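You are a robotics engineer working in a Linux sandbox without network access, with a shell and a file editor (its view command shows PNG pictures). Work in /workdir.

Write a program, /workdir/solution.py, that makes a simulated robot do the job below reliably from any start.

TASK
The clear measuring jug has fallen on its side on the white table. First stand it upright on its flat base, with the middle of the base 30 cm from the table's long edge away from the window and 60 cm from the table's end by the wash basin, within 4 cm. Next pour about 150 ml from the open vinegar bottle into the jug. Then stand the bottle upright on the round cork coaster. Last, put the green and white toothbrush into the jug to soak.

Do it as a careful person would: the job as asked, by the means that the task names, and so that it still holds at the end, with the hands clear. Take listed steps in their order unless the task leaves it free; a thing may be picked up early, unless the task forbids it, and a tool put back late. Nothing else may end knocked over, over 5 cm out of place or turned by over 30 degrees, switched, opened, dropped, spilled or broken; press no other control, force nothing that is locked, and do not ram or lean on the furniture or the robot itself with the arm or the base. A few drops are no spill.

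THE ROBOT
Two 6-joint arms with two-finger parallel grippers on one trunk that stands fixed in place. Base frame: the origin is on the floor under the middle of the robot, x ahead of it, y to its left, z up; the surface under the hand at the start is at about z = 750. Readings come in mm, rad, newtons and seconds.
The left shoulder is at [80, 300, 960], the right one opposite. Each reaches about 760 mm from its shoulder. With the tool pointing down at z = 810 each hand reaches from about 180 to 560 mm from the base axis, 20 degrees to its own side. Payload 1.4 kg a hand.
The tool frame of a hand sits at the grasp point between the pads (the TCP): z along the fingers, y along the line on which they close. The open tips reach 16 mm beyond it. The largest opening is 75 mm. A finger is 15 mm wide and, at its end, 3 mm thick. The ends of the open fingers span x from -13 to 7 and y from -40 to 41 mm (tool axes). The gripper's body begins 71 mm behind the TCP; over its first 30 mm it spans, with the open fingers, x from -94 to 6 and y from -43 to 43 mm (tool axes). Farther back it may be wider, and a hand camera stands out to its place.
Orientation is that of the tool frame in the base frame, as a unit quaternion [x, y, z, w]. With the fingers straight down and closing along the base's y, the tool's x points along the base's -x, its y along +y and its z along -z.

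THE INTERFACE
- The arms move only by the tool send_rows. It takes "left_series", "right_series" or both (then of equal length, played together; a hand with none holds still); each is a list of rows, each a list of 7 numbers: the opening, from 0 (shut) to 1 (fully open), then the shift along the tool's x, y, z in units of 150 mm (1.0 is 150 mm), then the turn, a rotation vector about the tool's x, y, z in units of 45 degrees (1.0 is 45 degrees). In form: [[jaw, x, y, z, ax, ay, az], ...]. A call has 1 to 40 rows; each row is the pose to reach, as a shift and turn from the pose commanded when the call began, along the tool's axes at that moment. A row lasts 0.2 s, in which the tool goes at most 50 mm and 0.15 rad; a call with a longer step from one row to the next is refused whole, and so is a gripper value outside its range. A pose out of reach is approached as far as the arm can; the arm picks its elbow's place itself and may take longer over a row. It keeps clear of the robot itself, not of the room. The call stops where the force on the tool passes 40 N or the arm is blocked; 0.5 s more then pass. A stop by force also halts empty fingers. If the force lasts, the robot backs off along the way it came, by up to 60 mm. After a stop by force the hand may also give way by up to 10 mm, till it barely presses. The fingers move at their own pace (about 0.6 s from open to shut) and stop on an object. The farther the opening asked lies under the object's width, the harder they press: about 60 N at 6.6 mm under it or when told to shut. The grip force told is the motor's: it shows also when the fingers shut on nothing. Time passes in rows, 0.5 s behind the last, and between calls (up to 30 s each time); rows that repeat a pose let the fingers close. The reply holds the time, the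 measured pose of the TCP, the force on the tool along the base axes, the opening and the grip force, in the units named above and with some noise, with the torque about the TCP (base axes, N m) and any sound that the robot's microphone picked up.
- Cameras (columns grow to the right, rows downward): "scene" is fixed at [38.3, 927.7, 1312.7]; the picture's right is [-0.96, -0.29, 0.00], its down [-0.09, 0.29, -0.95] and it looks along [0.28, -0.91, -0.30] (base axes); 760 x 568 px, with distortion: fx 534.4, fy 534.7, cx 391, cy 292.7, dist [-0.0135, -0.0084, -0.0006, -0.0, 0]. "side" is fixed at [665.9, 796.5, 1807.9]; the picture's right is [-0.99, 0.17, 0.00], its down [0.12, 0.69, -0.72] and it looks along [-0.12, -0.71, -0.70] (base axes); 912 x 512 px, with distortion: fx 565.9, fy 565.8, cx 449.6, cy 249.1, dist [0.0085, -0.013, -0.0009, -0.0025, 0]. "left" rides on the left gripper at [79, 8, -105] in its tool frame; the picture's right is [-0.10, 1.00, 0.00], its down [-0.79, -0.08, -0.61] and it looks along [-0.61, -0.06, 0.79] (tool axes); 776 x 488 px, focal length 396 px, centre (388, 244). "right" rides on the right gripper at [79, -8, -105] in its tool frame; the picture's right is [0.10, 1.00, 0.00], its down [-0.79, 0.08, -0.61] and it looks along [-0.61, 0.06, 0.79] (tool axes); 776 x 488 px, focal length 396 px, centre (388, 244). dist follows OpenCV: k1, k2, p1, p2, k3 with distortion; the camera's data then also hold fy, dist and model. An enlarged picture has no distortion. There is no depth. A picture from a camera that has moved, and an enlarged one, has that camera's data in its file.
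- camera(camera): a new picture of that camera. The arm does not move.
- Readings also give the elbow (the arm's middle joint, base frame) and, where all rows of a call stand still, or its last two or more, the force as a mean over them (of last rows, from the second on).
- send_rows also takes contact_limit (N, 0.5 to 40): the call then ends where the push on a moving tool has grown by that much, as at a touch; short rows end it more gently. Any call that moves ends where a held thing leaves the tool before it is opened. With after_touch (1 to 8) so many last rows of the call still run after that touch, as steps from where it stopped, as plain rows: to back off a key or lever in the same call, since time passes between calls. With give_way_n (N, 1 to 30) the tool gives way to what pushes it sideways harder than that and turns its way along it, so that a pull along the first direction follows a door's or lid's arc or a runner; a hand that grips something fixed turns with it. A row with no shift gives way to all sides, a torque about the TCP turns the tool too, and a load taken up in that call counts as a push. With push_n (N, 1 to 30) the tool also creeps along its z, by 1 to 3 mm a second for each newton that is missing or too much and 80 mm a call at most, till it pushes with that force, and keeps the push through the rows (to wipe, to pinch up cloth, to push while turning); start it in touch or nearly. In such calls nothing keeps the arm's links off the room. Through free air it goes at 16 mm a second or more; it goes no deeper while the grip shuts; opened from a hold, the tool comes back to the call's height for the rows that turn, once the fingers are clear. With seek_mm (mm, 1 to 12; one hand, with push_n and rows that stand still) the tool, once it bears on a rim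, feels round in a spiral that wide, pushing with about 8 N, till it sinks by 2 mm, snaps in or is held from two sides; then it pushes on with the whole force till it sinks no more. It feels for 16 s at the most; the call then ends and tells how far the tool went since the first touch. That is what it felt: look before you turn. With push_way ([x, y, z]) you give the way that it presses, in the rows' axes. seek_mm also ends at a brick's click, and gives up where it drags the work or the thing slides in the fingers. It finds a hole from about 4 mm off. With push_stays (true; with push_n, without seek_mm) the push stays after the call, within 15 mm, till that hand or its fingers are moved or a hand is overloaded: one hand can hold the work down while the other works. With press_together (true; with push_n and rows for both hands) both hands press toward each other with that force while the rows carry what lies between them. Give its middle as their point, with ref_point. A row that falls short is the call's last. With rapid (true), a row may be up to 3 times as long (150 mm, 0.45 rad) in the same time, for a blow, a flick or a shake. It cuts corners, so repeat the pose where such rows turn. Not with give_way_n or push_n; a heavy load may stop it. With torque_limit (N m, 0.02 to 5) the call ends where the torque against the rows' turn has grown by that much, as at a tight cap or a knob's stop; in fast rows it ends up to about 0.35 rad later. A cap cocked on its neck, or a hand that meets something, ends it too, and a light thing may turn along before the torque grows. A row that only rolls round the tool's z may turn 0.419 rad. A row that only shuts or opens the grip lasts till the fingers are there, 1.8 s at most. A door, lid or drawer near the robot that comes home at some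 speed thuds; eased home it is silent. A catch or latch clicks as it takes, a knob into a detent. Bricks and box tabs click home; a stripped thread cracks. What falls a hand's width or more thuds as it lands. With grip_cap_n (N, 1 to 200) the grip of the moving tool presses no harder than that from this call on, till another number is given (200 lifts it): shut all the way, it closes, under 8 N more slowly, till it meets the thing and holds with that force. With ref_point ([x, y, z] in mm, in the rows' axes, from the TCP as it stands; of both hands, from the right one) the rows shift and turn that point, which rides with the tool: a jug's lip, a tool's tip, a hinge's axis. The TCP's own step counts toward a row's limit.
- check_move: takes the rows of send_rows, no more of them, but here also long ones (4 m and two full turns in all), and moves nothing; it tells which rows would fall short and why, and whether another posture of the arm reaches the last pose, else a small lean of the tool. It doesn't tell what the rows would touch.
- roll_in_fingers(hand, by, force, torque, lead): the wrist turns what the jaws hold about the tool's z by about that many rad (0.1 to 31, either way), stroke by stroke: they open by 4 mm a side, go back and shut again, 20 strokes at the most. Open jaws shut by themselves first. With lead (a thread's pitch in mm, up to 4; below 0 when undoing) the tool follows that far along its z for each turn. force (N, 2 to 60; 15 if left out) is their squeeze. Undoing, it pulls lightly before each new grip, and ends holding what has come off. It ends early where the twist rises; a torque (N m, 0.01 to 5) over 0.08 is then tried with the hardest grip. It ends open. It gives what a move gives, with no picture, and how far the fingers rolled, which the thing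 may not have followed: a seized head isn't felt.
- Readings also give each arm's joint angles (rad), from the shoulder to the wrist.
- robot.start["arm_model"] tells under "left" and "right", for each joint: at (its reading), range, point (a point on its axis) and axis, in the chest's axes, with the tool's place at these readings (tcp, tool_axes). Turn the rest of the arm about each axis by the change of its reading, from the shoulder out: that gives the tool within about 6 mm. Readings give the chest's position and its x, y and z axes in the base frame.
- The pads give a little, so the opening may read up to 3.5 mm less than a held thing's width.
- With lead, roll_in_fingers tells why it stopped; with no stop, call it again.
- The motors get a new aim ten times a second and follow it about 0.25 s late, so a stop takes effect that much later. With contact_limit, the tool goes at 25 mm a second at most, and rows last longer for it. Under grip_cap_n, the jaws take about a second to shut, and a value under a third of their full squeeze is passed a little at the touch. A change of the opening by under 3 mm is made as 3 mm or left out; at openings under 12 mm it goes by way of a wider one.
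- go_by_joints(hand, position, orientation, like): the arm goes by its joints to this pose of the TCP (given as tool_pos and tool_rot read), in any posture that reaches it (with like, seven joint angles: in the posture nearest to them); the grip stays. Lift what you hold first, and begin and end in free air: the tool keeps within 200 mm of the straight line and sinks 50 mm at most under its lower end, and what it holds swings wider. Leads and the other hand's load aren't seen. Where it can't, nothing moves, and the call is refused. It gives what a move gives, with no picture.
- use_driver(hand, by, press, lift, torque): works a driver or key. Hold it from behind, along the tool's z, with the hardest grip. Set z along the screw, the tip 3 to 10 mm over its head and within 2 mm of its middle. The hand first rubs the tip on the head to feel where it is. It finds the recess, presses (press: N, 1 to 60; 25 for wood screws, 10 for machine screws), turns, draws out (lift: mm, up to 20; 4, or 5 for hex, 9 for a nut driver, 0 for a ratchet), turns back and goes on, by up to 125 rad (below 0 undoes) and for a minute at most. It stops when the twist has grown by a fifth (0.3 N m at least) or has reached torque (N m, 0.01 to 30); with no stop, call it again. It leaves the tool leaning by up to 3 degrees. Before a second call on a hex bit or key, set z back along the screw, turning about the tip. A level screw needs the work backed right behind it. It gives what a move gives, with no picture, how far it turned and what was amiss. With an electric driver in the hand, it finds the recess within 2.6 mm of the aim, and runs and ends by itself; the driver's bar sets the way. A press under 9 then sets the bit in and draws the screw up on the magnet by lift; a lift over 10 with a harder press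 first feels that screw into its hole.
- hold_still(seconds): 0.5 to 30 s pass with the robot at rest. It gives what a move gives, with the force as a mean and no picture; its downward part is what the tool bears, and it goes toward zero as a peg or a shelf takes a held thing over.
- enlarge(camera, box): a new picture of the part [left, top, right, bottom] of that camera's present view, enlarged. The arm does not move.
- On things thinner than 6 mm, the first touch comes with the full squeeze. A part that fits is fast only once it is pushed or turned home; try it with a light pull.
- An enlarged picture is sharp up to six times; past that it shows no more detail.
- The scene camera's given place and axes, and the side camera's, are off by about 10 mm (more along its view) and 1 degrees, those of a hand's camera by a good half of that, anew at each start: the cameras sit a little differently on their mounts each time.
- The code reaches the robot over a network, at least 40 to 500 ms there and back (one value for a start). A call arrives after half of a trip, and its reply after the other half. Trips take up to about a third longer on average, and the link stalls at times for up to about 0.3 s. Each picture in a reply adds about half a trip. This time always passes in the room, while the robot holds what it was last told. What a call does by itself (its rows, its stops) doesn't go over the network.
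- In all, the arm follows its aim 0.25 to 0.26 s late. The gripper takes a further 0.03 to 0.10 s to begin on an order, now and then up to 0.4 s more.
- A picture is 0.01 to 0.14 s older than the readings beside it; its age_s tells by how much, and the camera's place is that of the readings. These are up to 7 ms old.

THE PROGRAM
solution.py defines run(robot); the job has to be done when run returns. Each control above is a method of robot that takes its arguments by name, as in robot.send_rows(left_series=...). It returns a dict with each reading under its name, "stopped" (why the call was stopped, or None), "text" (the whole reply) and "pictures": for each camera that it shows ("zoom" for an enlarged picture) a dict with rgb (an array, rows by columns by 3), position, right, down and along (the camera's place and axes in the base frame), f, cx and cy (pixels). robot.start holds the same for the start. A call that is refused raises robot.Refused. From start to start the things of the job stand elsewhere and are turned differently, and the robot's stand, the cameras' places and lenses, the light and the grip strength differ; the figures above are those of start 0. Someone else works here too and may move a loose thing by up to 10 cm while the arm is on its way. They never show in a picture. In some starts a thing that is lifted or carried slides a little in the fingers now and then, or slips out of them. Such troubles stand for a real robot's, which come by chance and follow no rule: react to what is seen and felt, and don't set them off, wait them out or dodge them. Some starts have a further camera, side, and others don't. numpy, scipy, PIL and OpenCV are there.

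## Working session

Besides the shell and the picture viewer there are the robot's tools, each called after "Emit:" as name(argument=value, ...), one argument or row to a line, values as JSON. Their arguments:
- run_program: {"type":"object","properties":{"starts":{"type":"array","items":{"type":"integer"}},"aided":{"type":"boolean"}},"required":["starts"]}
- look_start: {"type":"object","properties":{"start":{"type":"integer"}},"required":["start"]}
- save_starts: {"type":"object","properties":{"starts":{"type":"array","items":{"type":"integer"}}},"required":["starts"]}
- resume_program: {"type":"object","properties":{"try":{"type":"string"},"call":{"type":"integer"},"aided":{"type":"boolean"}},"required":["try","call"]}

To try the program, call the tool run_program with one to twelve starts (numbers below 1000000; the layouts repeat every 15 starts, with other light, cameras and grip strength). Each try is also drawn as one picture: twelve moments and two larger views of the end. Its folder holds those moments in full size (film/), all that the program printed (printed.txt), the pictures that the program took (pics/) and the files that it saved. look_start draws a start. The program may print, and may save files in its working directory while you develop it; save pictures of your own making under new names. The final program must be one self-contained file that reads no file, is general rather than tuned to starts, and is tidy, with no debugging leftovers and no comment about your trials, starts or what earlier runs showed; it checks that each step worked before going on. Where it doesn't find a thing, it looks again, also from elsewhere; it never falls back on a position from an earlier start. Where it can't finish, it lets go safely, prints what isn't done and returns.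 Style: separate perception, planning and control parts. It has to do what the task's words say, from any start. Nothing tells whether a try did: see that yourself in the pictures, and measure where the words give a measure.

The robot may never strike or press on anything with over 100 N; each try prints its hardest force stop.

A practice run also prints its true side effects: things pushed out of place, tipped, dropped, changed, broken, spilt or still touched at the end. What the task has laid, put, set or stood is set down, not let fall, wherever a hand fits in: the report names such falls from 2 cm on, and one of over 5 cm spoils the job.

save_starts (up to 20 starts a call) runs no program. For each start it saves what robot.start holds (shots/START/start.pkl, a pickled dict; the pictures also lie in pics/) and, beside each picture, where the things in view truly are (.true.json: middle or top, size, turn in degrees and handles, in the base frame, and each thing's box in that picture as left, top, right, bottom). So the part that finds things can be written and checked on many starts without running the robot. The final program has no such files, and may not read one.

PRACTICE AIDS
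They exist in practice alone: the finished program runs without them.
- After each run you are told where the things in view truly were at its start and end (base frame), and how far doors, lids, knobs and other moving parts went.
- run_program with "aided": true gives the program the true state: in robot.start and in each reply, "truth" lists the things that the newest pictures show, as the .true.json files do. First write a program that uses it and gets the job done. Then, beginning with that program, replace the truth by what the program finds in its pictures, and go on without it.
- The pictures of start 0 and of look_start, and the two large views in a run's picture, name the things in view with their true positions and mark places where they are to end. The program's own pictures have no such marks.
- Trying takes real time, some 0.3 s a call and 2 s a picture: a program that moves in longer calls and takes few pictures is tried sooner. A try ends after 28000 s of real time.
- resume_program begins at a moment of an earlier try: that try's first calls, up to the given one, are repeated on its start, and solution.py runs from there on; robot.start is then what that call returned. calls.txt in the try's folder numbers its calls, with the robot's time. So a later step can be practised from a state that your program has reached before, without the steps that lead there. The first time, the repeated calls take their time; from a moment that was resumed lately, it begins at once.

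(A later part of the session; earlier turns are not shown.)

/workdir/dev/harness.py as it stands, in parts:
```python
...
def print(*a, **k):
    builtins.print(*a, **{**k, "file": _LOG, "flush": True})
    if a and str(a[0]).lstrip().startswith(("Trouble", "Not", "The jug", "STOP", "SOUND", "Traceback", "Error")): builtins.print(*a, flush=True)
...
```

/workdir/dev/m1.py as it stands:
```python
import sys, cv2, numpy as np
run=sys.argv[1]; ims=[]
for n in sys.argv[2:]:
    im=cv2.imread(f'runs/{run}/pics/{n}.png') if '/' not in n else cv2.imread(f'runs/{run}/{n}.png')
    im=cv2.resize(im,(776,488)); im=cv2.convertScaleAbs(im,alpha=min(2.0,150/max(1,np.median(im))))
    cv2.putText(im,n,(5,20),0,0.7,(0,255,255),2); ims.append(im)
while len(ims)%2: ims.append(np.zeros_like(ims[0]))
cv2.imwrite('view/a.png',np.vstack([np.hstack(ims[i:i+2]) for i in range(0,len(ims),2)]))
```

```bash
cd /workdir; cat src/b_things.py
```

```text
# --------------------------------------------------------------------------------------
# Perception: finding the things
# --------------------------------------------------------------------------------------

WORK_AREA = ((150.0, 760.0), (-620.0, 660.0))       # the part of the table that is searched
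WORK_DEPTH = 510.0                                  # from the near edge; behind that stands the water dispenser
FINE_BLURS = (2, 1.4, 1, 0.7, 0, 0)                 # for fits that start within a few mm


def curve(points):
    """The middles and directions of the pieces of a line through points (..., n, 3)."""
    return (points[..., 1:, :] + points[..., :-1, :]) / 2, np.diff(points, axis=-2)


def ring(radius, z, count):
    return curve(heading(np.linspace(0, 2 * np.pi, count + 1)) * np.reshape(radius, (-1, 1)) + [0, 0, z])


def front(eye, radius, z, count):
    """The part of a ring that faces the eyes (n, 3)."""
    angles = np.arctan2(eye[:, 1], eye[:, 0])[:, None] + np.linspace(-1.25, 1.25, count + 1)
    return curve(heading(angles) * radius + [0, 0, z])


def flanks(eye, lower, upper, count):
    """The two outlines of a cone between two (radius, height), as seen from eyes (n, 3)."""
    (r0, z0), (r1, z1) = lower, upper
    at_eye = r0 + (r1 - r0) / (z1 - z0) * (eye[:, 2] - z0)
    spread = np.arccos(np.clip(at_eye / (np.hypot(eye[:, 0], eye[:, 1]) + 1e-6), -1, 1))
    radii, heights = np.linspace(r0, r1, count + 1)[:, None], np.linspace(z0, z1, count + 1)[:, None]
    facing = np.arctan2(eye[:, 1], eye[:, 0])
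    return [curve(heading(facing + s * spread)[:, None] * radii + heights * UP) for s in (-1, 1)]


def jug_body(eye, n):
    return [ring(Jug.RIM_RADIUS, Jug.HEIGHT, 3 * n), ring(Jug.BASE_RADIUS - 1, 2, 3 * n),
            *flanks(eye, (Jug.radius(6), 6), (Jug.radius(130), 130), 3 * n // 2)]


def jug_outline(eye, n):
    angle = np.linspace(-np.pi, np.pi, 4 * n + 1)
    rim = Jug.RIM_RADIUS + Jug.SPOUT * np.exp(-((np.abs(angle) - np.pi) / 0.31) ** 2)
    bar = np.linspace(Jug.HANDLE[-1], Jug.HANDLE[-3], n + 1)
    across = unit(np.cross(bar - eye[:, None], UP) * Jug.HANDLE_HALF) * Jug.HANDLE_HALF
    return [curve(heading(angle) * rim[:, None] + [0, 0, Jug.HEIGHT]), curve(bar + across), curve(bar - across),
            *jug_body(eye, n)[1:]]


def bottle_outline(eye, n):
    lines = [front(eye, Bottle.RADIUS, z, n) for z in Bottle.LABEL] + [front(eye, Bottle.RADIUS - 2, 2, n)]
    neck = [ring(Bottle.RING_RADIUS, Bottle.RING_Z + z, n) for z in (-2.5, 2.5)]
    body = flanks(eye, (Bottle.RADIUS, 10), (Bottle.RADIUS, 128), 2 * n)
    shoulder = flanks(eye, (30.3, 145), (17.7, 180), n)
    return lines + neck + [ring(Bottle.LIP_RADIUS, Bottle.HEIGHT, n)] + body + shoulder


def coaster_outline(eye, n):
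    return [ring(Coaster.RADIUS, Coaster.HEIGHT - 1, 6 * n)]


def brush_outline(eye, n):
    x = np.linspace(-Brush.HALF + 4, Brush.HALF - 4, 3 * n + 1)
    line = x[:, None] * [1, 0, 0]
    across = unit(np.cross(eye[:, None] - line, [1, 0, 0])) * np.interp(x, Brush.STATIONS, Brush.RADII)[:, None]
    return [curve(line + across), curve(line - across)]


def edge_support(view, outline, poses, blur_mm=0.0, detail=10):
    """For each pose and each point of the outline, how well the picture has an edge along it there."""
    relative = inverse(view.pose) @ poses
    lines = outline(inverse(relative)[:, :3, 3], detail)
    points, ways = (np.concatenate([np.broadcast_to(line[k], (len(poses),) + line[k].shape[-2:]) for line in lines], 1)
                    .astype(np.float32) for k in (0, 1))
    relative = relative.astype(np.float32)
    points, ways = apply(relative, points), ways @ np.swapaxes(relative[:, :3, :3], 1, 2)
    u, v = (ways[..., k] * points[..., 2] - points[..., k] * ways[..., 2] for k in (0, 1))
    pixels = view.local(points)
    field = lookup(view.edges(blur_mm * view.f / max(np.median(points[:, 0, 2]), 100)), pixels)
    return (field[..., 0] * (u * u - v * v) + field[..., 1] * 2 * u * v) / (u * u + v * v + 1e-9), pixels


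def edge_score(views, outline, poses, blur_mm=0.0, detail=10):
    return sum(edge_support(view, outline, poses, blur_mm, detail)[0].mean(1) for view in views)


def merit(views, outline, poses, blur_mm=0.0, detail=10, clutter=0.25):
    """For each pose, the outline's support beyond what clutter would give its visible part."""
    found = [edge_support(view, outline, poses, blur_mm, detail) for view in views]
    return sum((support - clutter * lookup(view.mask, pixels)).mean(1) for view, (support, pixels) in zip(views, found))


def evidence(views, outline, T):
    """For each point of the outline: its support summed over the views, and how many of them see it."""
    total = seen = 0.0
    for view in views:
        support, pixels = edge_support(view, outline, T[None])
        total, seen = total + support[0], seen + lookup(view.mask, pixels)[0]
    return total, seen


def agreement(views, outline, T):
    """The mean support of the outline where it is in view, and how many whole views of it that makes."""
    total, seen = evidence(views, outline, T)
    return total.mean() / (seen.mean() + 1e-6), seen.mean()


def confidence(views, outline, T):
    """High only if every line of the outline is supported, and in several views."""
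    cuts = np.cumsum([points.shape[-2] for points, _ in outline(np.ones((1, 3)), 10)])[:-1]
    total, seen = (np.array([part.mean() for part in np.split(values, cuts)]) for values in evidence(views, outline, T))
    return np.exp(np.log(np.maximum(total / (seen + 1), 0.02)).mean())


def fit_outline(views, outline, *start, **options):
    return fit_pose(functools.partial(edge_score, views, outline), *start, **options)


def fit_pose(rate, start, spread, pivot, blurs=(4, 3, 2, 1.4, 1, 0.7, 0, 0), axes=np.eye(3), trust=0.004):
    """The pose near start that rate(poses, blur) scores highest.

    Spread is that of its turn about the pivot and of its shift, along the axes; trust is the start's weight.
    """
    rng, spread, samples = np.random.default_rng(0), np.asarray(spread, float), 120
    middle = apply(start, [pivot])[0]

    def moved(x):
        x = x * spread
        return pose(turn(x[..., :3] @ axes.T), middle + x[..., 3:] @ axes.T) @ shift(-middle) @ start

    mean, shape = np.zeros(6), np.eye(6)
    for blur_mm in np.repeat(blurs, 2):
        x = mean + rng.normal(size=(samples, 6)) @ np.linalg.cholesky(shape).T
        x[0] = mean
        score = rate(moved(x), blur_mm)
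        best = x[np.argsort(-score + trust * abs(score.max()) * (x ** 2).sum(1))[:samples // 8]]
        shape = 0.3 * shape + 0.7 * (best - mean).T @ (best - mean) / len(best) + 1e-5 * np.eye(6)
        mean = best.mean(0)
    return moved(mean)


def colour_share(views, name, points):
    """In what share of the views that see them the points have that colour; one view alone counts less."""
    total = seen = 0.0
    for view in views:
        pixels = view.project(points)
        total, seen = total + lookup(view.colour(name), pixels), seen + lookup(view.mask, pixels).astype(np.float32)
    return total / (seen + 0.3)


def peaks(score, points, count, apart):
    """Indices of the highest scores whose points lie apart."""
    score, points, found = score.ravel().copy(), points.reshape(score.size, -1), []
    while len(found) < count and np.isfinite(score.max()):
        found.append(int(score.argmax()))
        score[np.linalg.norm(points - points[found[-1]], axis=1) < apart] = -np.inf
    return found


def viewing(views, point, radius):
    """The views that show something of a ball round the point."""
    probes = point + radius * np.vstack([np.eye(3), -np.eye(3), np.zeros((1, 3))])
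    return [view for view in views if view.sees(probes).sum() >= 2]


def best_fit(views, outline, starts, spread, pivot, least):
    """Fit from several starts. The best pose, if its outline is supported well enough."""
    fits = []
    for start in starts:
        useful = viewing(views, apply(start, [pivot])[0], 50)
        if useful:
            T = fit_outline(useful, outline, start, spread, pivot)
            support, seen = agreement(useful, outline, T)
            if support > least and seen > 1.2:
                fits.append(T)
    return max(fits, key=lambda T: confidence(views, outline, T), default=None)


def rival_lead(views, outline, T, pivot):
    """By how much the outline fits better at some other place, to which the thing may have been moved, than at T."""
    poses = shift(area_grid(0, 6.0, [(-108, 109)] * 2).reshape(-1, 3)) @ T
    poses = poses[distance(poses, T) > 25]
    start = poses[merit(views, outline, poses, 3.0, 6, clutter=0.1).argmax()]
    rival = fit_outline(views, outline, start, [0, 0, 0, 4, 4, 0], pivot, FINE_BLURS)
    return merit(views, outline, np.array([rival, T])) @ [1, -1] / len(views)


def label_score(views, poses, blur_mm=0.0):
    """For each pose of the bottle, how much bluer the picture is just inside its label's outline than just outside."""
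    score = 0.0
    for view, sign in itertools.product(views, (1, -1)):
        relative, inset = inverse(view.pose) @ poses, sign * (2.0 + blur_mm)
        eye, radius, (low, high) = inverse(relative)[:, :3, 3], Bottle.RADIUS, Bottle.LABEL + np.array([inset, -inset])
        lines = [front(eye, radius, z, 10) for z in (low, high)]
        lines += flanks(eye, (radius - inset, low), (radius - inset, high), 10)
        points = apply(relative, np.concatenate([points for points, _ in lines], 1))
        score = score + sign * lookup(view.colour("blue"), view.local(points)).mean(1)
    return score


def fit_hold(views, outline, tool, held, tries):
    """A held thing's pose. Besides its last hold, so many slides between the pads are tried, straight and turning."""
    def rate(poses, blur_mm=0.0, detail=10):
        edges = merit(views, outline, poses, blur_mm, detail, clutter=0.1 if blur_mm else 0.25)
        return edges + (0.5 * label_score(views, poses, blur_mm) if outline is bottle_outline else 0)

    slides = np.array(list(itertools.product(range(-36, 37, 4), [0], range(-28, 29, 4), range(-36, 37, 6))))
    poses = tool @ pose(about(1, slides[:, 3] / 120), slides[:, :3]) @ held
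    turning, not_downward = slides[:, 3] != 0, np.linalg.norm(slides[:, :3], axis=1) + slides[:, :3] @ tool[2, :3]
    doubt = 0.0004 * np.linalg.norm(slides, axis=1) + 0.0015 * not_downward + 0.045 * len(views) * turning
    best = [doubt.argmin()]
    if tries:
        rough = rate(poses, 1.4, 6) - doubt
        best += [k for kind in (turning, ~turning) for k in peaks(np.where(kind, rough, -np.inf), slides, tries, 10)]
    fits = np.array([fit_pose(rate, poses[k], [0.03, 0.04 if turning[k] else 0.008, 0.03, 3, 3, 3],
                              inverse(held)[:3, 3], FINE_BLURS, tool[:3, :3], trust=0.02) for k in best])
    return fits[np.argmax(rate(fits) - doubt[best])]


def find_table_corner(views):
    """Pose of the corner between the near long edge and the left end, x across the table; None if unclear."""
    def line(axis, offsets, along):
        slopes = np.radians(np.arange(-6, 6.01, 0.2))
        grid = np.stack(np.meshgrid(offsets, along, [TABLE_Z], indexing="ij"), -1)[:, :, 0][..., [axis, 1 - axis, 2]]
        total, seen = np.zeros((2,) + grid.shape[:2], np.float32)
        for view in views:
            pixels = view.project(grid)
            way = unit(view.project(grid + np.eye(3)[1 - axis]) - pixels)
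            field = lookup(view.edges(1.4), pixels)
            total += field[..., 0] * (way[..., 0] ** 2 - way[..., 1] ** 2) + field[..., 1] * 2 * way.prod(-1)
            seen += lookup(view.mask, pixels)
        evidence = total / (seen + 0.7)
        slant = slopes[:, None, None] * (along - along.mean()) / (offsets[1] - offsets[0])
        rows = np.arange(len(offsets))[:, None] + slant
        score = lookup(evidence, np.stack(np.broadcast_arrays(np.arange(len(along)), rows), -1)).mean(-1)
        k, i = np.unravel_index(score.argmax(), score.shape)
        return offsets[i] - slopes[k] * along.mean(), slopes[k], score[k, i]

    x0, dx, front = line(0, np.arange(80, 400, 1.0), np.arange(-200, 620, 5.0))
    y0, dy, end = line(1, np.arange(380, 850, 1.0), x0 + np.arange(10, 400, 5.0))
    if min(front, end) < 0.15 or abs(dx + dy) > 0.04:
        return None
    x = (x0 + dx * y0) / (1 - dx * dy)
    return pose(about(2, -dx), [x, y0 + dy * x, TABLE_Z])


def find_coaster(views, area):
    grid = area_grid(TABLE_Z + Coaster.HEIGHT, 4.0, area)
    radius = 4.0 * np.hypot(*np.mgrid[-16:17, -16:17])
    inner = (radius > Bottle.RADIUS) & (radius < Coaster.RADIUS - 3)
    outer = (radius > Coaster.RADIUS + 4) & (radius < 66)
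    score = cv2.filter2D(colour_share(views, "cork", grid), -1, inner / inner.sum() - 0.7 * outer / outer.sum())
    if score.max() < 0.35:
        return None
    start = shift(grid.reshape(-1, 3)[score.argmax()] - [0, 0, Coaster.HEIGHT])
    return best_fit(views, coaster_outline, [start], [0, 0, 0, 4, 4, 0], (0, 0, 0), 0.15)


def find_bottle(views, area):
    """The standing bottle, by its blue neck ring and label and then by its outline."""
    grid = area_grid(TABLE_Z + Coaster.HEIGHT / 2, 2.0, area)
    radius = 2.0 * np.hypot(*np.mgrid[-19:20, -19:20])
    band, disc = np.abs(radius - Bottle.RING_RADIUS + 1) < 2, radius < Bottle.RADIUS + 3
    neck = cv2.filter2D(colour_share(views, "blue", grid + Bottle.RING_Z * UP), -1, band / band.sum())
    label = sum(cv2.filter2D(colour_share(views, "blue", grid + z * UP), -1, disc / disc.sum()) for z in (25, 70, 115))
    score = neck * np.minimum(label, 0.15)
    if score.max() < 0.003:
        return None
    starts = shift(grid.reshape(-1, 3)[[k for k in peaks(score, grid, 8, 25) if score.ravel()[k] > 0.1 * score.max()]])
    starts = starts[np.argsort(-edge_score(views, bottle_outline, starts, 2.0))[:2]]
    return best_fit(views, bottle_outline, starts, [0, 0, 0, 4, 4, 2], (0, 0, 120), 0.25)


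def lying_jug(middle, yaw, roll=0.0):
    """Poses of the jug on its side with its mouth toward yaw; at roll 0 the handle points down."""
    R = about(2, yaw) @ about(1, np.pi / 2 - Jug.TAPER) @ about(2, roll)
    return pose(R, middle) @ shift([0, 0, -Jug.HEIGHT / 2])


def jug_candidates(views, places, poses_at, count):
    """The most promising of the poses (places, ways, 4, 4) that poses_at gives."""
    total, seen = np.zeros((len(places), poses_at(places[:1]).shape[1])), np.zeros(len(places))
    for view in views:
        shown = view.sees(places[:, None] + circle(50, 0, 6)).mean(1)
        for part in np.array_split(np.nonzero(shown > 0.3)[0], 24):
            if len(part):
                poses = poses_at(places[part]).reshape(-1, 4, 4)
                total[part] += edge_score([view], jug_body, poses, 4.0, 4).reshape(len(part), -1)
                seen[part] += shown[part]
    score = total / (seen[:, None] + 1.5)
    best = np.argsort(-score.max(1))[:600]
    poses = poses_at(places[best]).reshape(-1, 4, 4)
    return poses[peaks(score[best], apply(poses, [[0, 0, 0], [0, 0, Jug.HEIGHT]]), count, 45)]


def find_jug(views, area):
    """The jug, lying or standing."""
    pivot, yaws = (0, 0, Jug.HEIGHT / 2), np.radians(np.arange(0, 360, 12))
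    places = area_grid(TABLE_Z + Jug.radius(pivot[2]) + 2, 10.0, area).reshape(-1, 3)
    lying = jug_candidates(views, places, lambda p: lying_jug(p[:, None], yaws), 6)
    places = area_grid(TABLE_Z + pivot[2], 6.0, area).reshape(-1, 3)
    standing = jug_candidates(views, places, lambda p: shift(p[:, None] - pivot), 3)
    fits = [best_fit(views, jug_body, lying, [0.03, 0.03, 0.08, 6, 6, 2.5], pivot, 0.25),
            best_fit(views, jug_body, standing, [0, 0, 0, 5, 5, 0], pivot, 0.25)]
    fits = [T for T in fits if T is not None]
    return turned_jug(views, max(fits, key=lambda T: confidence(views, jug_body, T))) if fits else None


def turned_jug(views, body):
    """The jug turned about its axis to where its handle and spout are seen."""
    pivot = (0, 0, Jug.HEIGHT / 2)
    views = viewing(views, apply(body, [pivot])[0], 70)
    poses = body @ pose(about(2, np.radians(np.arange(0, 360, 3))))
    poses = poses[apply(poses, Jug.HANDLE)[..., 2].min(1) > TABLE_Z - 2]
    start = poses[edge_score(views, jug_outline, poses, 1.5).argmax()]
    spread = [0, 0, 0.03, 1.5, 1.5, 0] if is_upright(body) else [0.015] * 3 + [1.5] * 3
    return fit_outline(views, jug_outline, start, spread, pivot, (1.4, 1, 0.7, 0, 0))


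def find_brush(views, area):
    """The lying brush, by its green grip; the head is on the side where the outline goes on."""
    grid = area_grid(TABLE_Z + Brush.AXIS_Z, 2.0, area)
    share, offsets = colour_share(views, "green", grid), 2.0 * np.moveaxis(np.mgrid[-22:23, -22:23], 0, -1)
    yaws, scores = np.radians(np.arange(0, 180, 7.5)), []
    for yaw in yaws:
        along, across = np.abs(np.moveaxis(offsets @ about(2, yaw)[:2, :2], -1, 0))
        inner, outer = (along < 29) & (across < 4.5), (along < 40) & (across > 10) & (across < 16)
        scores.append(cv2.filter2D(share, -1, inner / inner.sum() - 1.5 * outer / outer.sum()))
    best, yaw = np.max(scores, 0), yaws[np.argmax(scores, 0)]
    starts = [pose(about(2, yaw.ravel()[k] + flip), grid.reshape(-1, 3)[k]) @ shift(-Brush.GRIP)
              for k in peaks(best, grid, 2, 60) if best.ravel()[k] > 0.35 for flip in (0, np.pi)]
    T = best_fit(views, brush_outline, starts, [0, 0, 0.05, 1.5, 1.5, 1], Brush.GRIP, 0.25)
    return slide_to_grip(views, T) if T is not None and head_lead(views, T) > 0.06 else None


def head_lead(views, T):
    """By how much the lying brush fits the pictures better than it does with its head at the other end."""
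    start = T @ pose(about(2, np.pi), Brush.GRIP) @ shift(-Brush.GRIP)
    other = fit_outline(views, brush_outline, start, [0, 0, 0.03, 1.5, 1.5, 1], Brush.GRIP, FINE_BLURS)
    return merit(views, brush_outline, np.array([T, other])) @ [1, -1]


def slide_to_grip(views, T, reach=15):
    """The brush's pose, slid along its length to where its green grip is seen."""
    x = np.arange(-Brush.HALF - reach, reach + 10, 1.0)
    share = colour_share(views, "green", apply(T, x[:, None] * [1, 0, 0]))
    slides = np.arange(-reach, reach + 0.1, 0.5)
    inside = np.abs(x - slides[:, None] - Brush.GRIP[0]) < np.ptp(Brush.GREEN) / 2
    score = inside @ (share - 0.4 * share.max()) - 0.01 * np.abs(slides)
    return T @ shift([slides[score.argmax()], 0, 0])


def find_dipped_brush(views, jug):
    """The brush where it stands on the jug's floor and leans on the rim, by its green grip."""
    feet = np.vstack([circle(radius, Jug.FLOOR + 4, count) for radius, count in ((18, 12), (32, 24), (43, 36))])
    along = unit(feet[:, None] - circle(Jug.RIM_RADIUS - 8, Jug.HEIGHT, 72))
    x = np.linspace(*Brush.GREEN, 8)[:, None] - Brush.HALF
    share = colour_share(views, "green", apply(jug, feet[:, None, None] + x * along[..., None, :])).mean(-1)
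    i, j = np.unravel_index(share.argmax(), share.shape)
    if share[i, j] < 0.52:
        return None
    R = tool_axes(along[i, j], np.cross(along[i, j], [1, 0, 0])) @ about(1, -np.pi / 2)
    return jug @ pose(R, feet[i]) @ shift([-Brush.HALF, 0, 0])


def find_sprayer(views, area):
    """The spray bottle, by its green nozzle, trigger and collar."""
    grid, yaws = area_grid(TABLE_Z, 4.0, area), np.radians(np.arange(0, 360, 10))
    layers = [blur(colour_share(views, "green", grid + z * UP), 1.0) for _, _, z in Sprayer.GREEN]
    cells = np.moveaxis(np.indices(grid.shape[:2]), 0, -1)
    score = np.array([sum(lookup(layer, (cells + offset[:2] / 4.0)[..., ::-1])
                          for layer, offset in zip(layers, Sprayer.GREEN @ about(2, yaw).T)) for yaw in yaws])
    k, i, j = np.unravel_index(score.argmax(), score.shape)
    return pose(about(2, yaws[k]), grid[i, j]) if score.max() > 0.4 * len(layers) else None
```

```bash
cd /workdir; python3 dev/m1.py 036_start48 222_left 228_left 232_left 242_left 250_right 255_right
```

```text
(no output)
```

View /workdir/view/a.png

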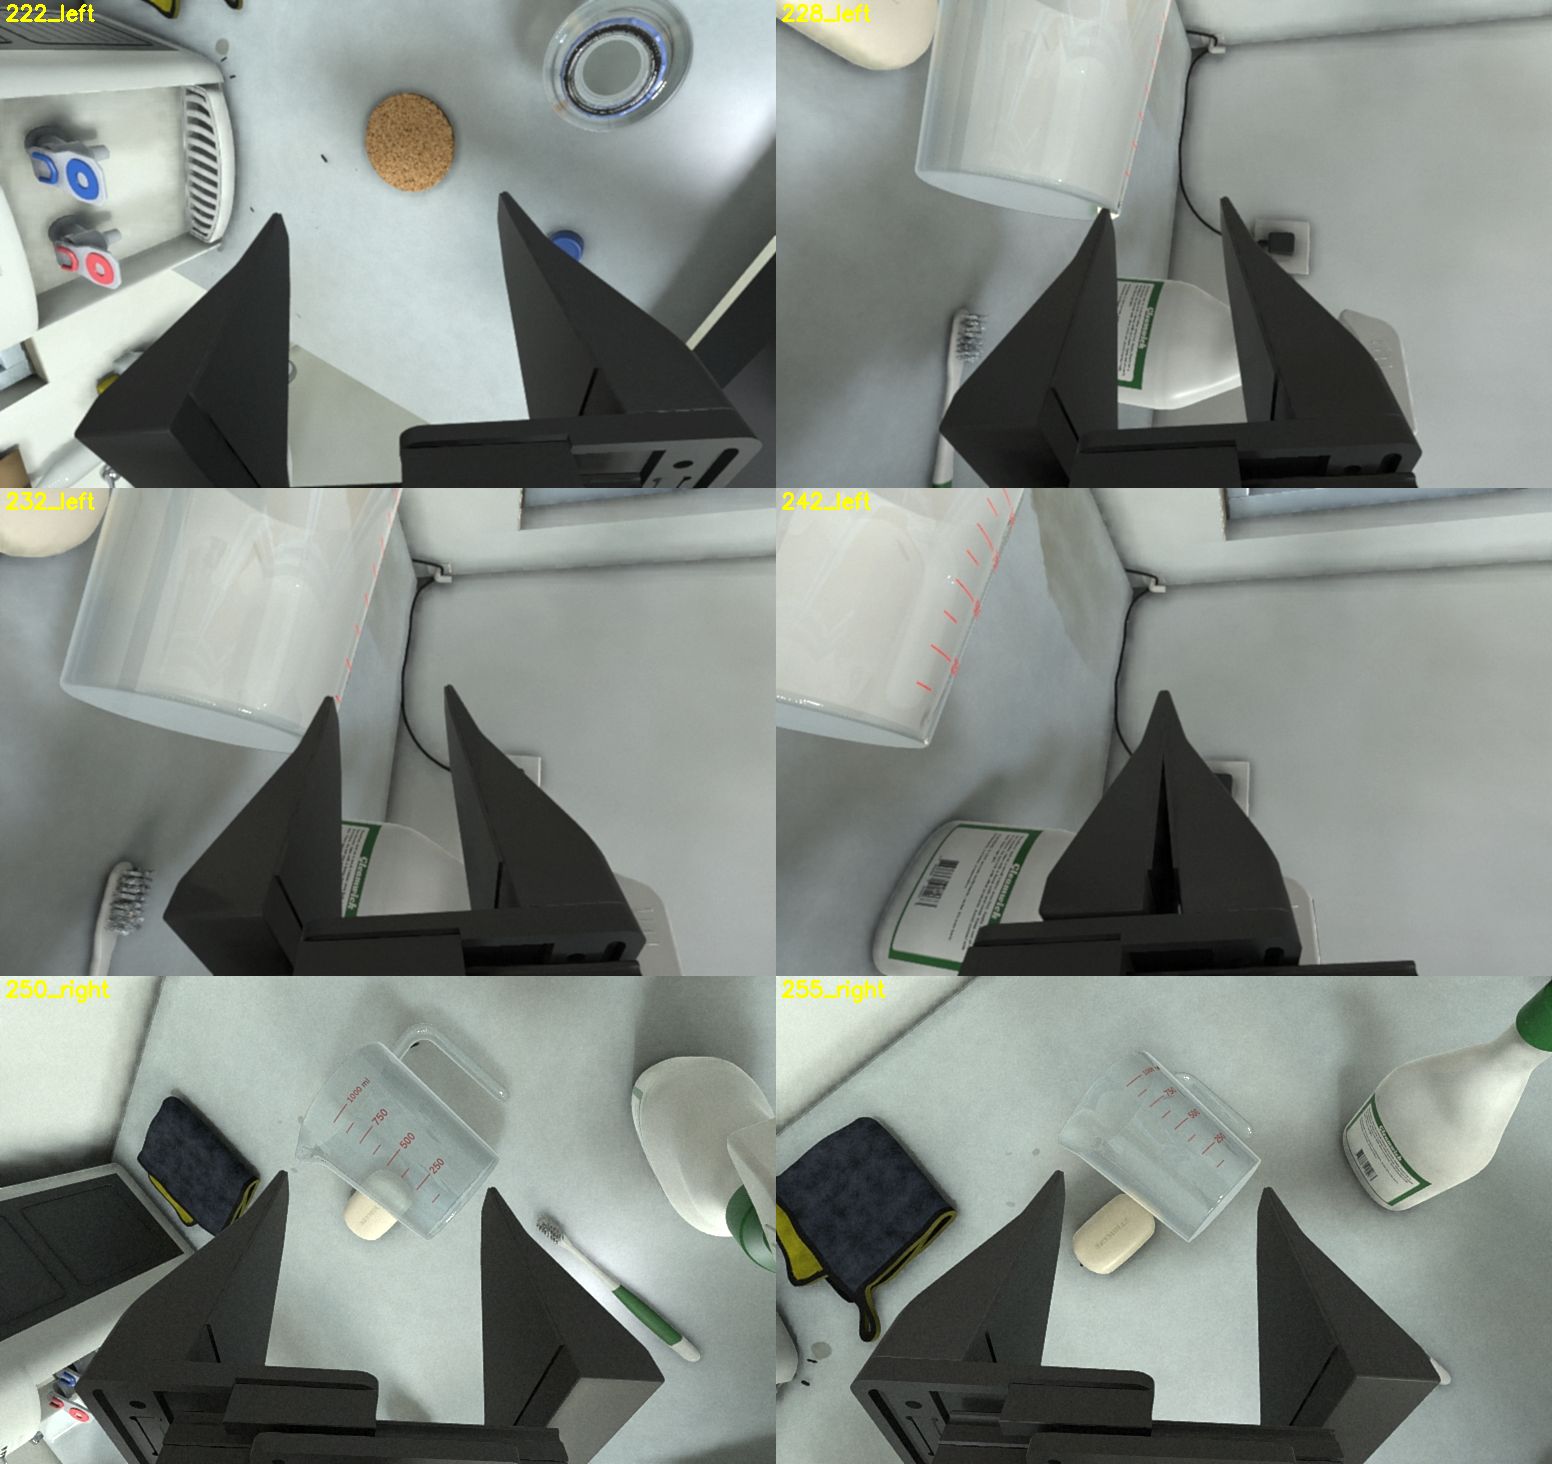

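```bash
cd /workdir; cat dev/r_peek.py; cat dev/r_full.py; cat build.sh; cat > solution.py <<'E'
import numpy as np
from scipy.spatial.transform import Rotation as Ro
def run(robot):
    s=robot.start
    def show(r):
        t=[t for t in r.get("truth",[]) if "jug" in t["name"]]
        print(r["time_s"], r["left_width"], r["left_grasp_force"], np.round(r["left_tool_pos"]), r["stopped"], [(x["centre"],x["yaw"],x["tilt"]) for x in t])
    show(s)
    R=Ro.from_quat(s["left_tool_rot"]).as_matrix()
    up=R.T@[0,0,1.0]
    for k in range(8):
        r=robot.send_rows(left_series=[[0,*(up*4/150),0,0,0],[0,*(up*8/150),0,0,0]]); show(r)
    for k in range(3):
        show(robot.hold_still(seconds=2))
E
```

```text
def run(robot):
    import pickle
    s = robot.start
    print({k: s[k] for k in s if k.startswith(("left", "right")) })
    out = {"start": {k: v for k, v in s.items() if k != "pictures"}}
    for cam in ("scene", "side", "left", "right"):
        try:
            r = robot.camera(camera=cam)
        except robot.Refused:
            continue
        out[cam] = r.get("truth")
        for t in r.get("truth") or []:
            if "jug" in t["name"] or "vinegar" in t["name"]: print(cam, {k: v for k, v in t.items() if k not in ("box",)})
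    pickle.dump(out, open("peek.pkl", "wb"))
def run(robot):
    _run(_start(robot))
#!/bin/sh
cd /workdir
SRC="src/a_geometry.py src/b_perception.py src/b_things.py src/b_vinegar.py src/c_planning.py src/c_plans.py src/d_control.py src/e_job.py"
if [ "$1" = final ]; then cat $SRC src/f_run.py | grep -v "# DEBUG" > solution.py; else cat $SRC $1 > solution.py; fi
python3 -m py_compile solution.py; date
```

Emit:
resume_program(
  try="036_start48",
  call=66,
  aided=true,
)

```text
start 48: the program ran to its end; ended at 175 s after 11 calls; force stops 0; side effects: jug is still touched; picture: runs/037_start48/film.png
truly, at the start (base frame, mm): measuring jug middle [375.0, -128.0, 798.0], turned -82.0 degrees; white table top [670.0, -90.0, 750.0], turned -90.0 degrees; vinegar bottle middle [310.0, 162.0, 866.0], turned 109.0 degrees; coaster middle [460.0, 278.0, 753.0], turned 171.0 degrees; old toothbrush middle [382.0, -175.0, 758.0], turned 6.0 degrees; spray bottle trigger middle [430.0, -309.0, 975.0], turned to -0.0 degrees (shut 0.0, open 20.0); spray bottle middle [465.0, -321.0, 885.0], turned -20.0 degrees; lid middle [280.0, 319.0, 759.0], turned -90.0 degrees; dry dropping middle [561.0, 328.0, 752.0], turned -35.0 degrees; bar of soap middle [599.0, -70.0, 765.0], turned -90.0 degrees; blue cold water paddle middle [700.0, 348.0, 950.0], turned to -0.0 degrees (shut 0.0, open 20.0); dry dropping middle [600.0, -24.0, 751.0], turned -110.0 degrees; red hot water paddle middle [704.0, 451.0, 950.0], turned to -0.0 degrees (shut 0.0, open 20.0); drip tray grille middle [732.0, 402.0, 778.0], turned -92.0 degrees; drip tray middle [732.0, 402.0, 768.0], turned -92.0 degrees; dry dropping middle [727.0, 470.0, 1135.0], turned -39.0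 degrees
truly, at the end (base frame, mm): measuring jug middle [367.0, -143.0, 837.0], turned -95.0 degrees; white table top [670.0, -90.0, 750.0], turned -90.0 degrees; vinegar bottle middle [310.0, 162.0, 866.0], turned 109.0 degrees; coaster middle [460.0, 278.0, 753.0], turned 171.0 degrees; old toothbrush middle [382.0, -175.0, 758.0], turned 6.0 degrees; spray bottle trigger middle [430.0, -309.0, 975.0], turned to -0.0 degrees (shut 0.0, open 20.0); spray bottle middle [465.0, -321.0, 885.0], turned -20.0 degrees; bar of soap middle [599.0, -70.0, 765.0], turned -90.0 degrees; dry dropping middle [600.0, -24.0, 751.0], turned -110.0 degrees
truly, parts that move: spray bottle trigger turns from 0 (shut) to 20 (open) degrees: -0 at the start, -0 to -0 on the way, -0 at the end; blue cold water paddle turns from 0 (shut) to 20 (open) degrees: -0 at the start, -0 to -0 on the way, -0 at the end; red hot water paddle turns from 0 (shut) to 20 (open) degrees: -0 at the start, -0 to -0 on the way, -0 at the end
157.5 5.0 57.5 [ 322. -185.  857.] None [([375.0, -131.0, 801.0], -80.0, 85)]
158.6 5.0 57.9 [ 322. -184.  857.] None [([375.0, -129.0, 802.0], -80.0, 85)]
159.9 5.0 58.3 [ 321. -182.  864.] None [([374.0, -128.0, 809.0], -80.0, 85)]
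161.0 5.0 58.1 [ 321. -183.  872.] None [([374.0, -128.0, 816.0], -80.0, 85)]
162.1 5.0 58.4 [ 321. -183.  880.] None [([374.0, -128.0, 824.0], -80.0, 85)]
163.2 5.0 58.3 [ 321. -183.  888.] None [([374.0, -129.0, 832.0], -80.0, 85)]
164.3 4.3 57.3 [ 321. -185.  898.] None [([367.0, -144.0, 822.0], -94.0, 69)]
165.5 4.0 58.2 [ 322. -182.  902.] None [([367.0, -141.0, 827.0], -94.0, 69)]
166.7 4.0 57.4 [ 321. -183.  911.] None [([367.0, -142.0, 835.0], -94.0, 69)]
169.3 4.0 57.7 [ 321. -183.  912.] None [([367.0, -143.0, 836.0], -95.0, 69)]
172.0 4.0 58.3 [ 321. -184.  912.] None [([367.0, -143.0, 837.0], -95.0, 70)]
174.7 4.0 58.4 [ 321. -184.  912.] None [([367.0, -143.0, 837.0], -95.0, 70)]
```

```bash
cd /workdir; grep -l "left the tool" runs/*/log.txt runs/*/printed.txt 2>/dev/null; echo; for f in runs/0[23]*/printed.txt; do t=$(grep -h "Trouble" $f | sort | uniq -c | tr '\n' ';' | cut -c1-200); [ -n "$t" ] && echo "$(dirname $f | cut -d/ -f2) $t"; done
```

```text
runs/036_start48/log.txt
runs/025_start2/printed.txt
runs/036_start48/printed.txt

025_start0       1 Trouble: the brush is not in the hand;
025_start10       1 Trouble: the brush is no longer where it was;
025_start2       1 Trouble: the right arm was stopped: stopped in row 8 (right hand): the held thing left the tool; the commanded pose is now the measured one;
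026_start16       1 Trouble: the brush is no longer where it was;
027_start22       1 Trouble: the brush is no longer where it was;
027_start23       5 Trouble: no hand can take the brush as it lies;
027_start26       1 Trouble: the brush is no longer where it was;
029_start31       1 Trouble: the brush is no longer where it was;
029_start32       1 Trouble: the jug is no longer where it was;
029_start33       1 Trouble: the brush is no longer where it was;
030_start36       5 Trouble: no hand can take the jug as it lies;
030_start37       1 Trouble: the brush is no longer where it was;
031_start39       1 Trouble: the jug is no longer where it was;
032_start100       1 Trouble: the coaster is no longer where it was;      1 Trouble: the jug is no longer where it was;
032_start101       1 Trouble: the brush is no longer where it was;
032_start102       5 Trouble: no hand can take the jug as it lies;      1 Trouble: the jug has gone from under the bottle;      3 Trouble: the jug is no longer where it was;      1 Trouble: the jug is not in the h
032_start104       1 Trouble: the bottle is not in the hand;      1 Trouble: the jug is no longer where it was;
036_start48       5 Trouble: no hand can take the jug as it lies;      1 Trouble: the jug is not in the hand;      1 Trouble: the left arm was stopped: stopped in row 16 (left hand): the held thing left the tool;
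036_start49       1 Trouble: the jug is no longer where it was;
```

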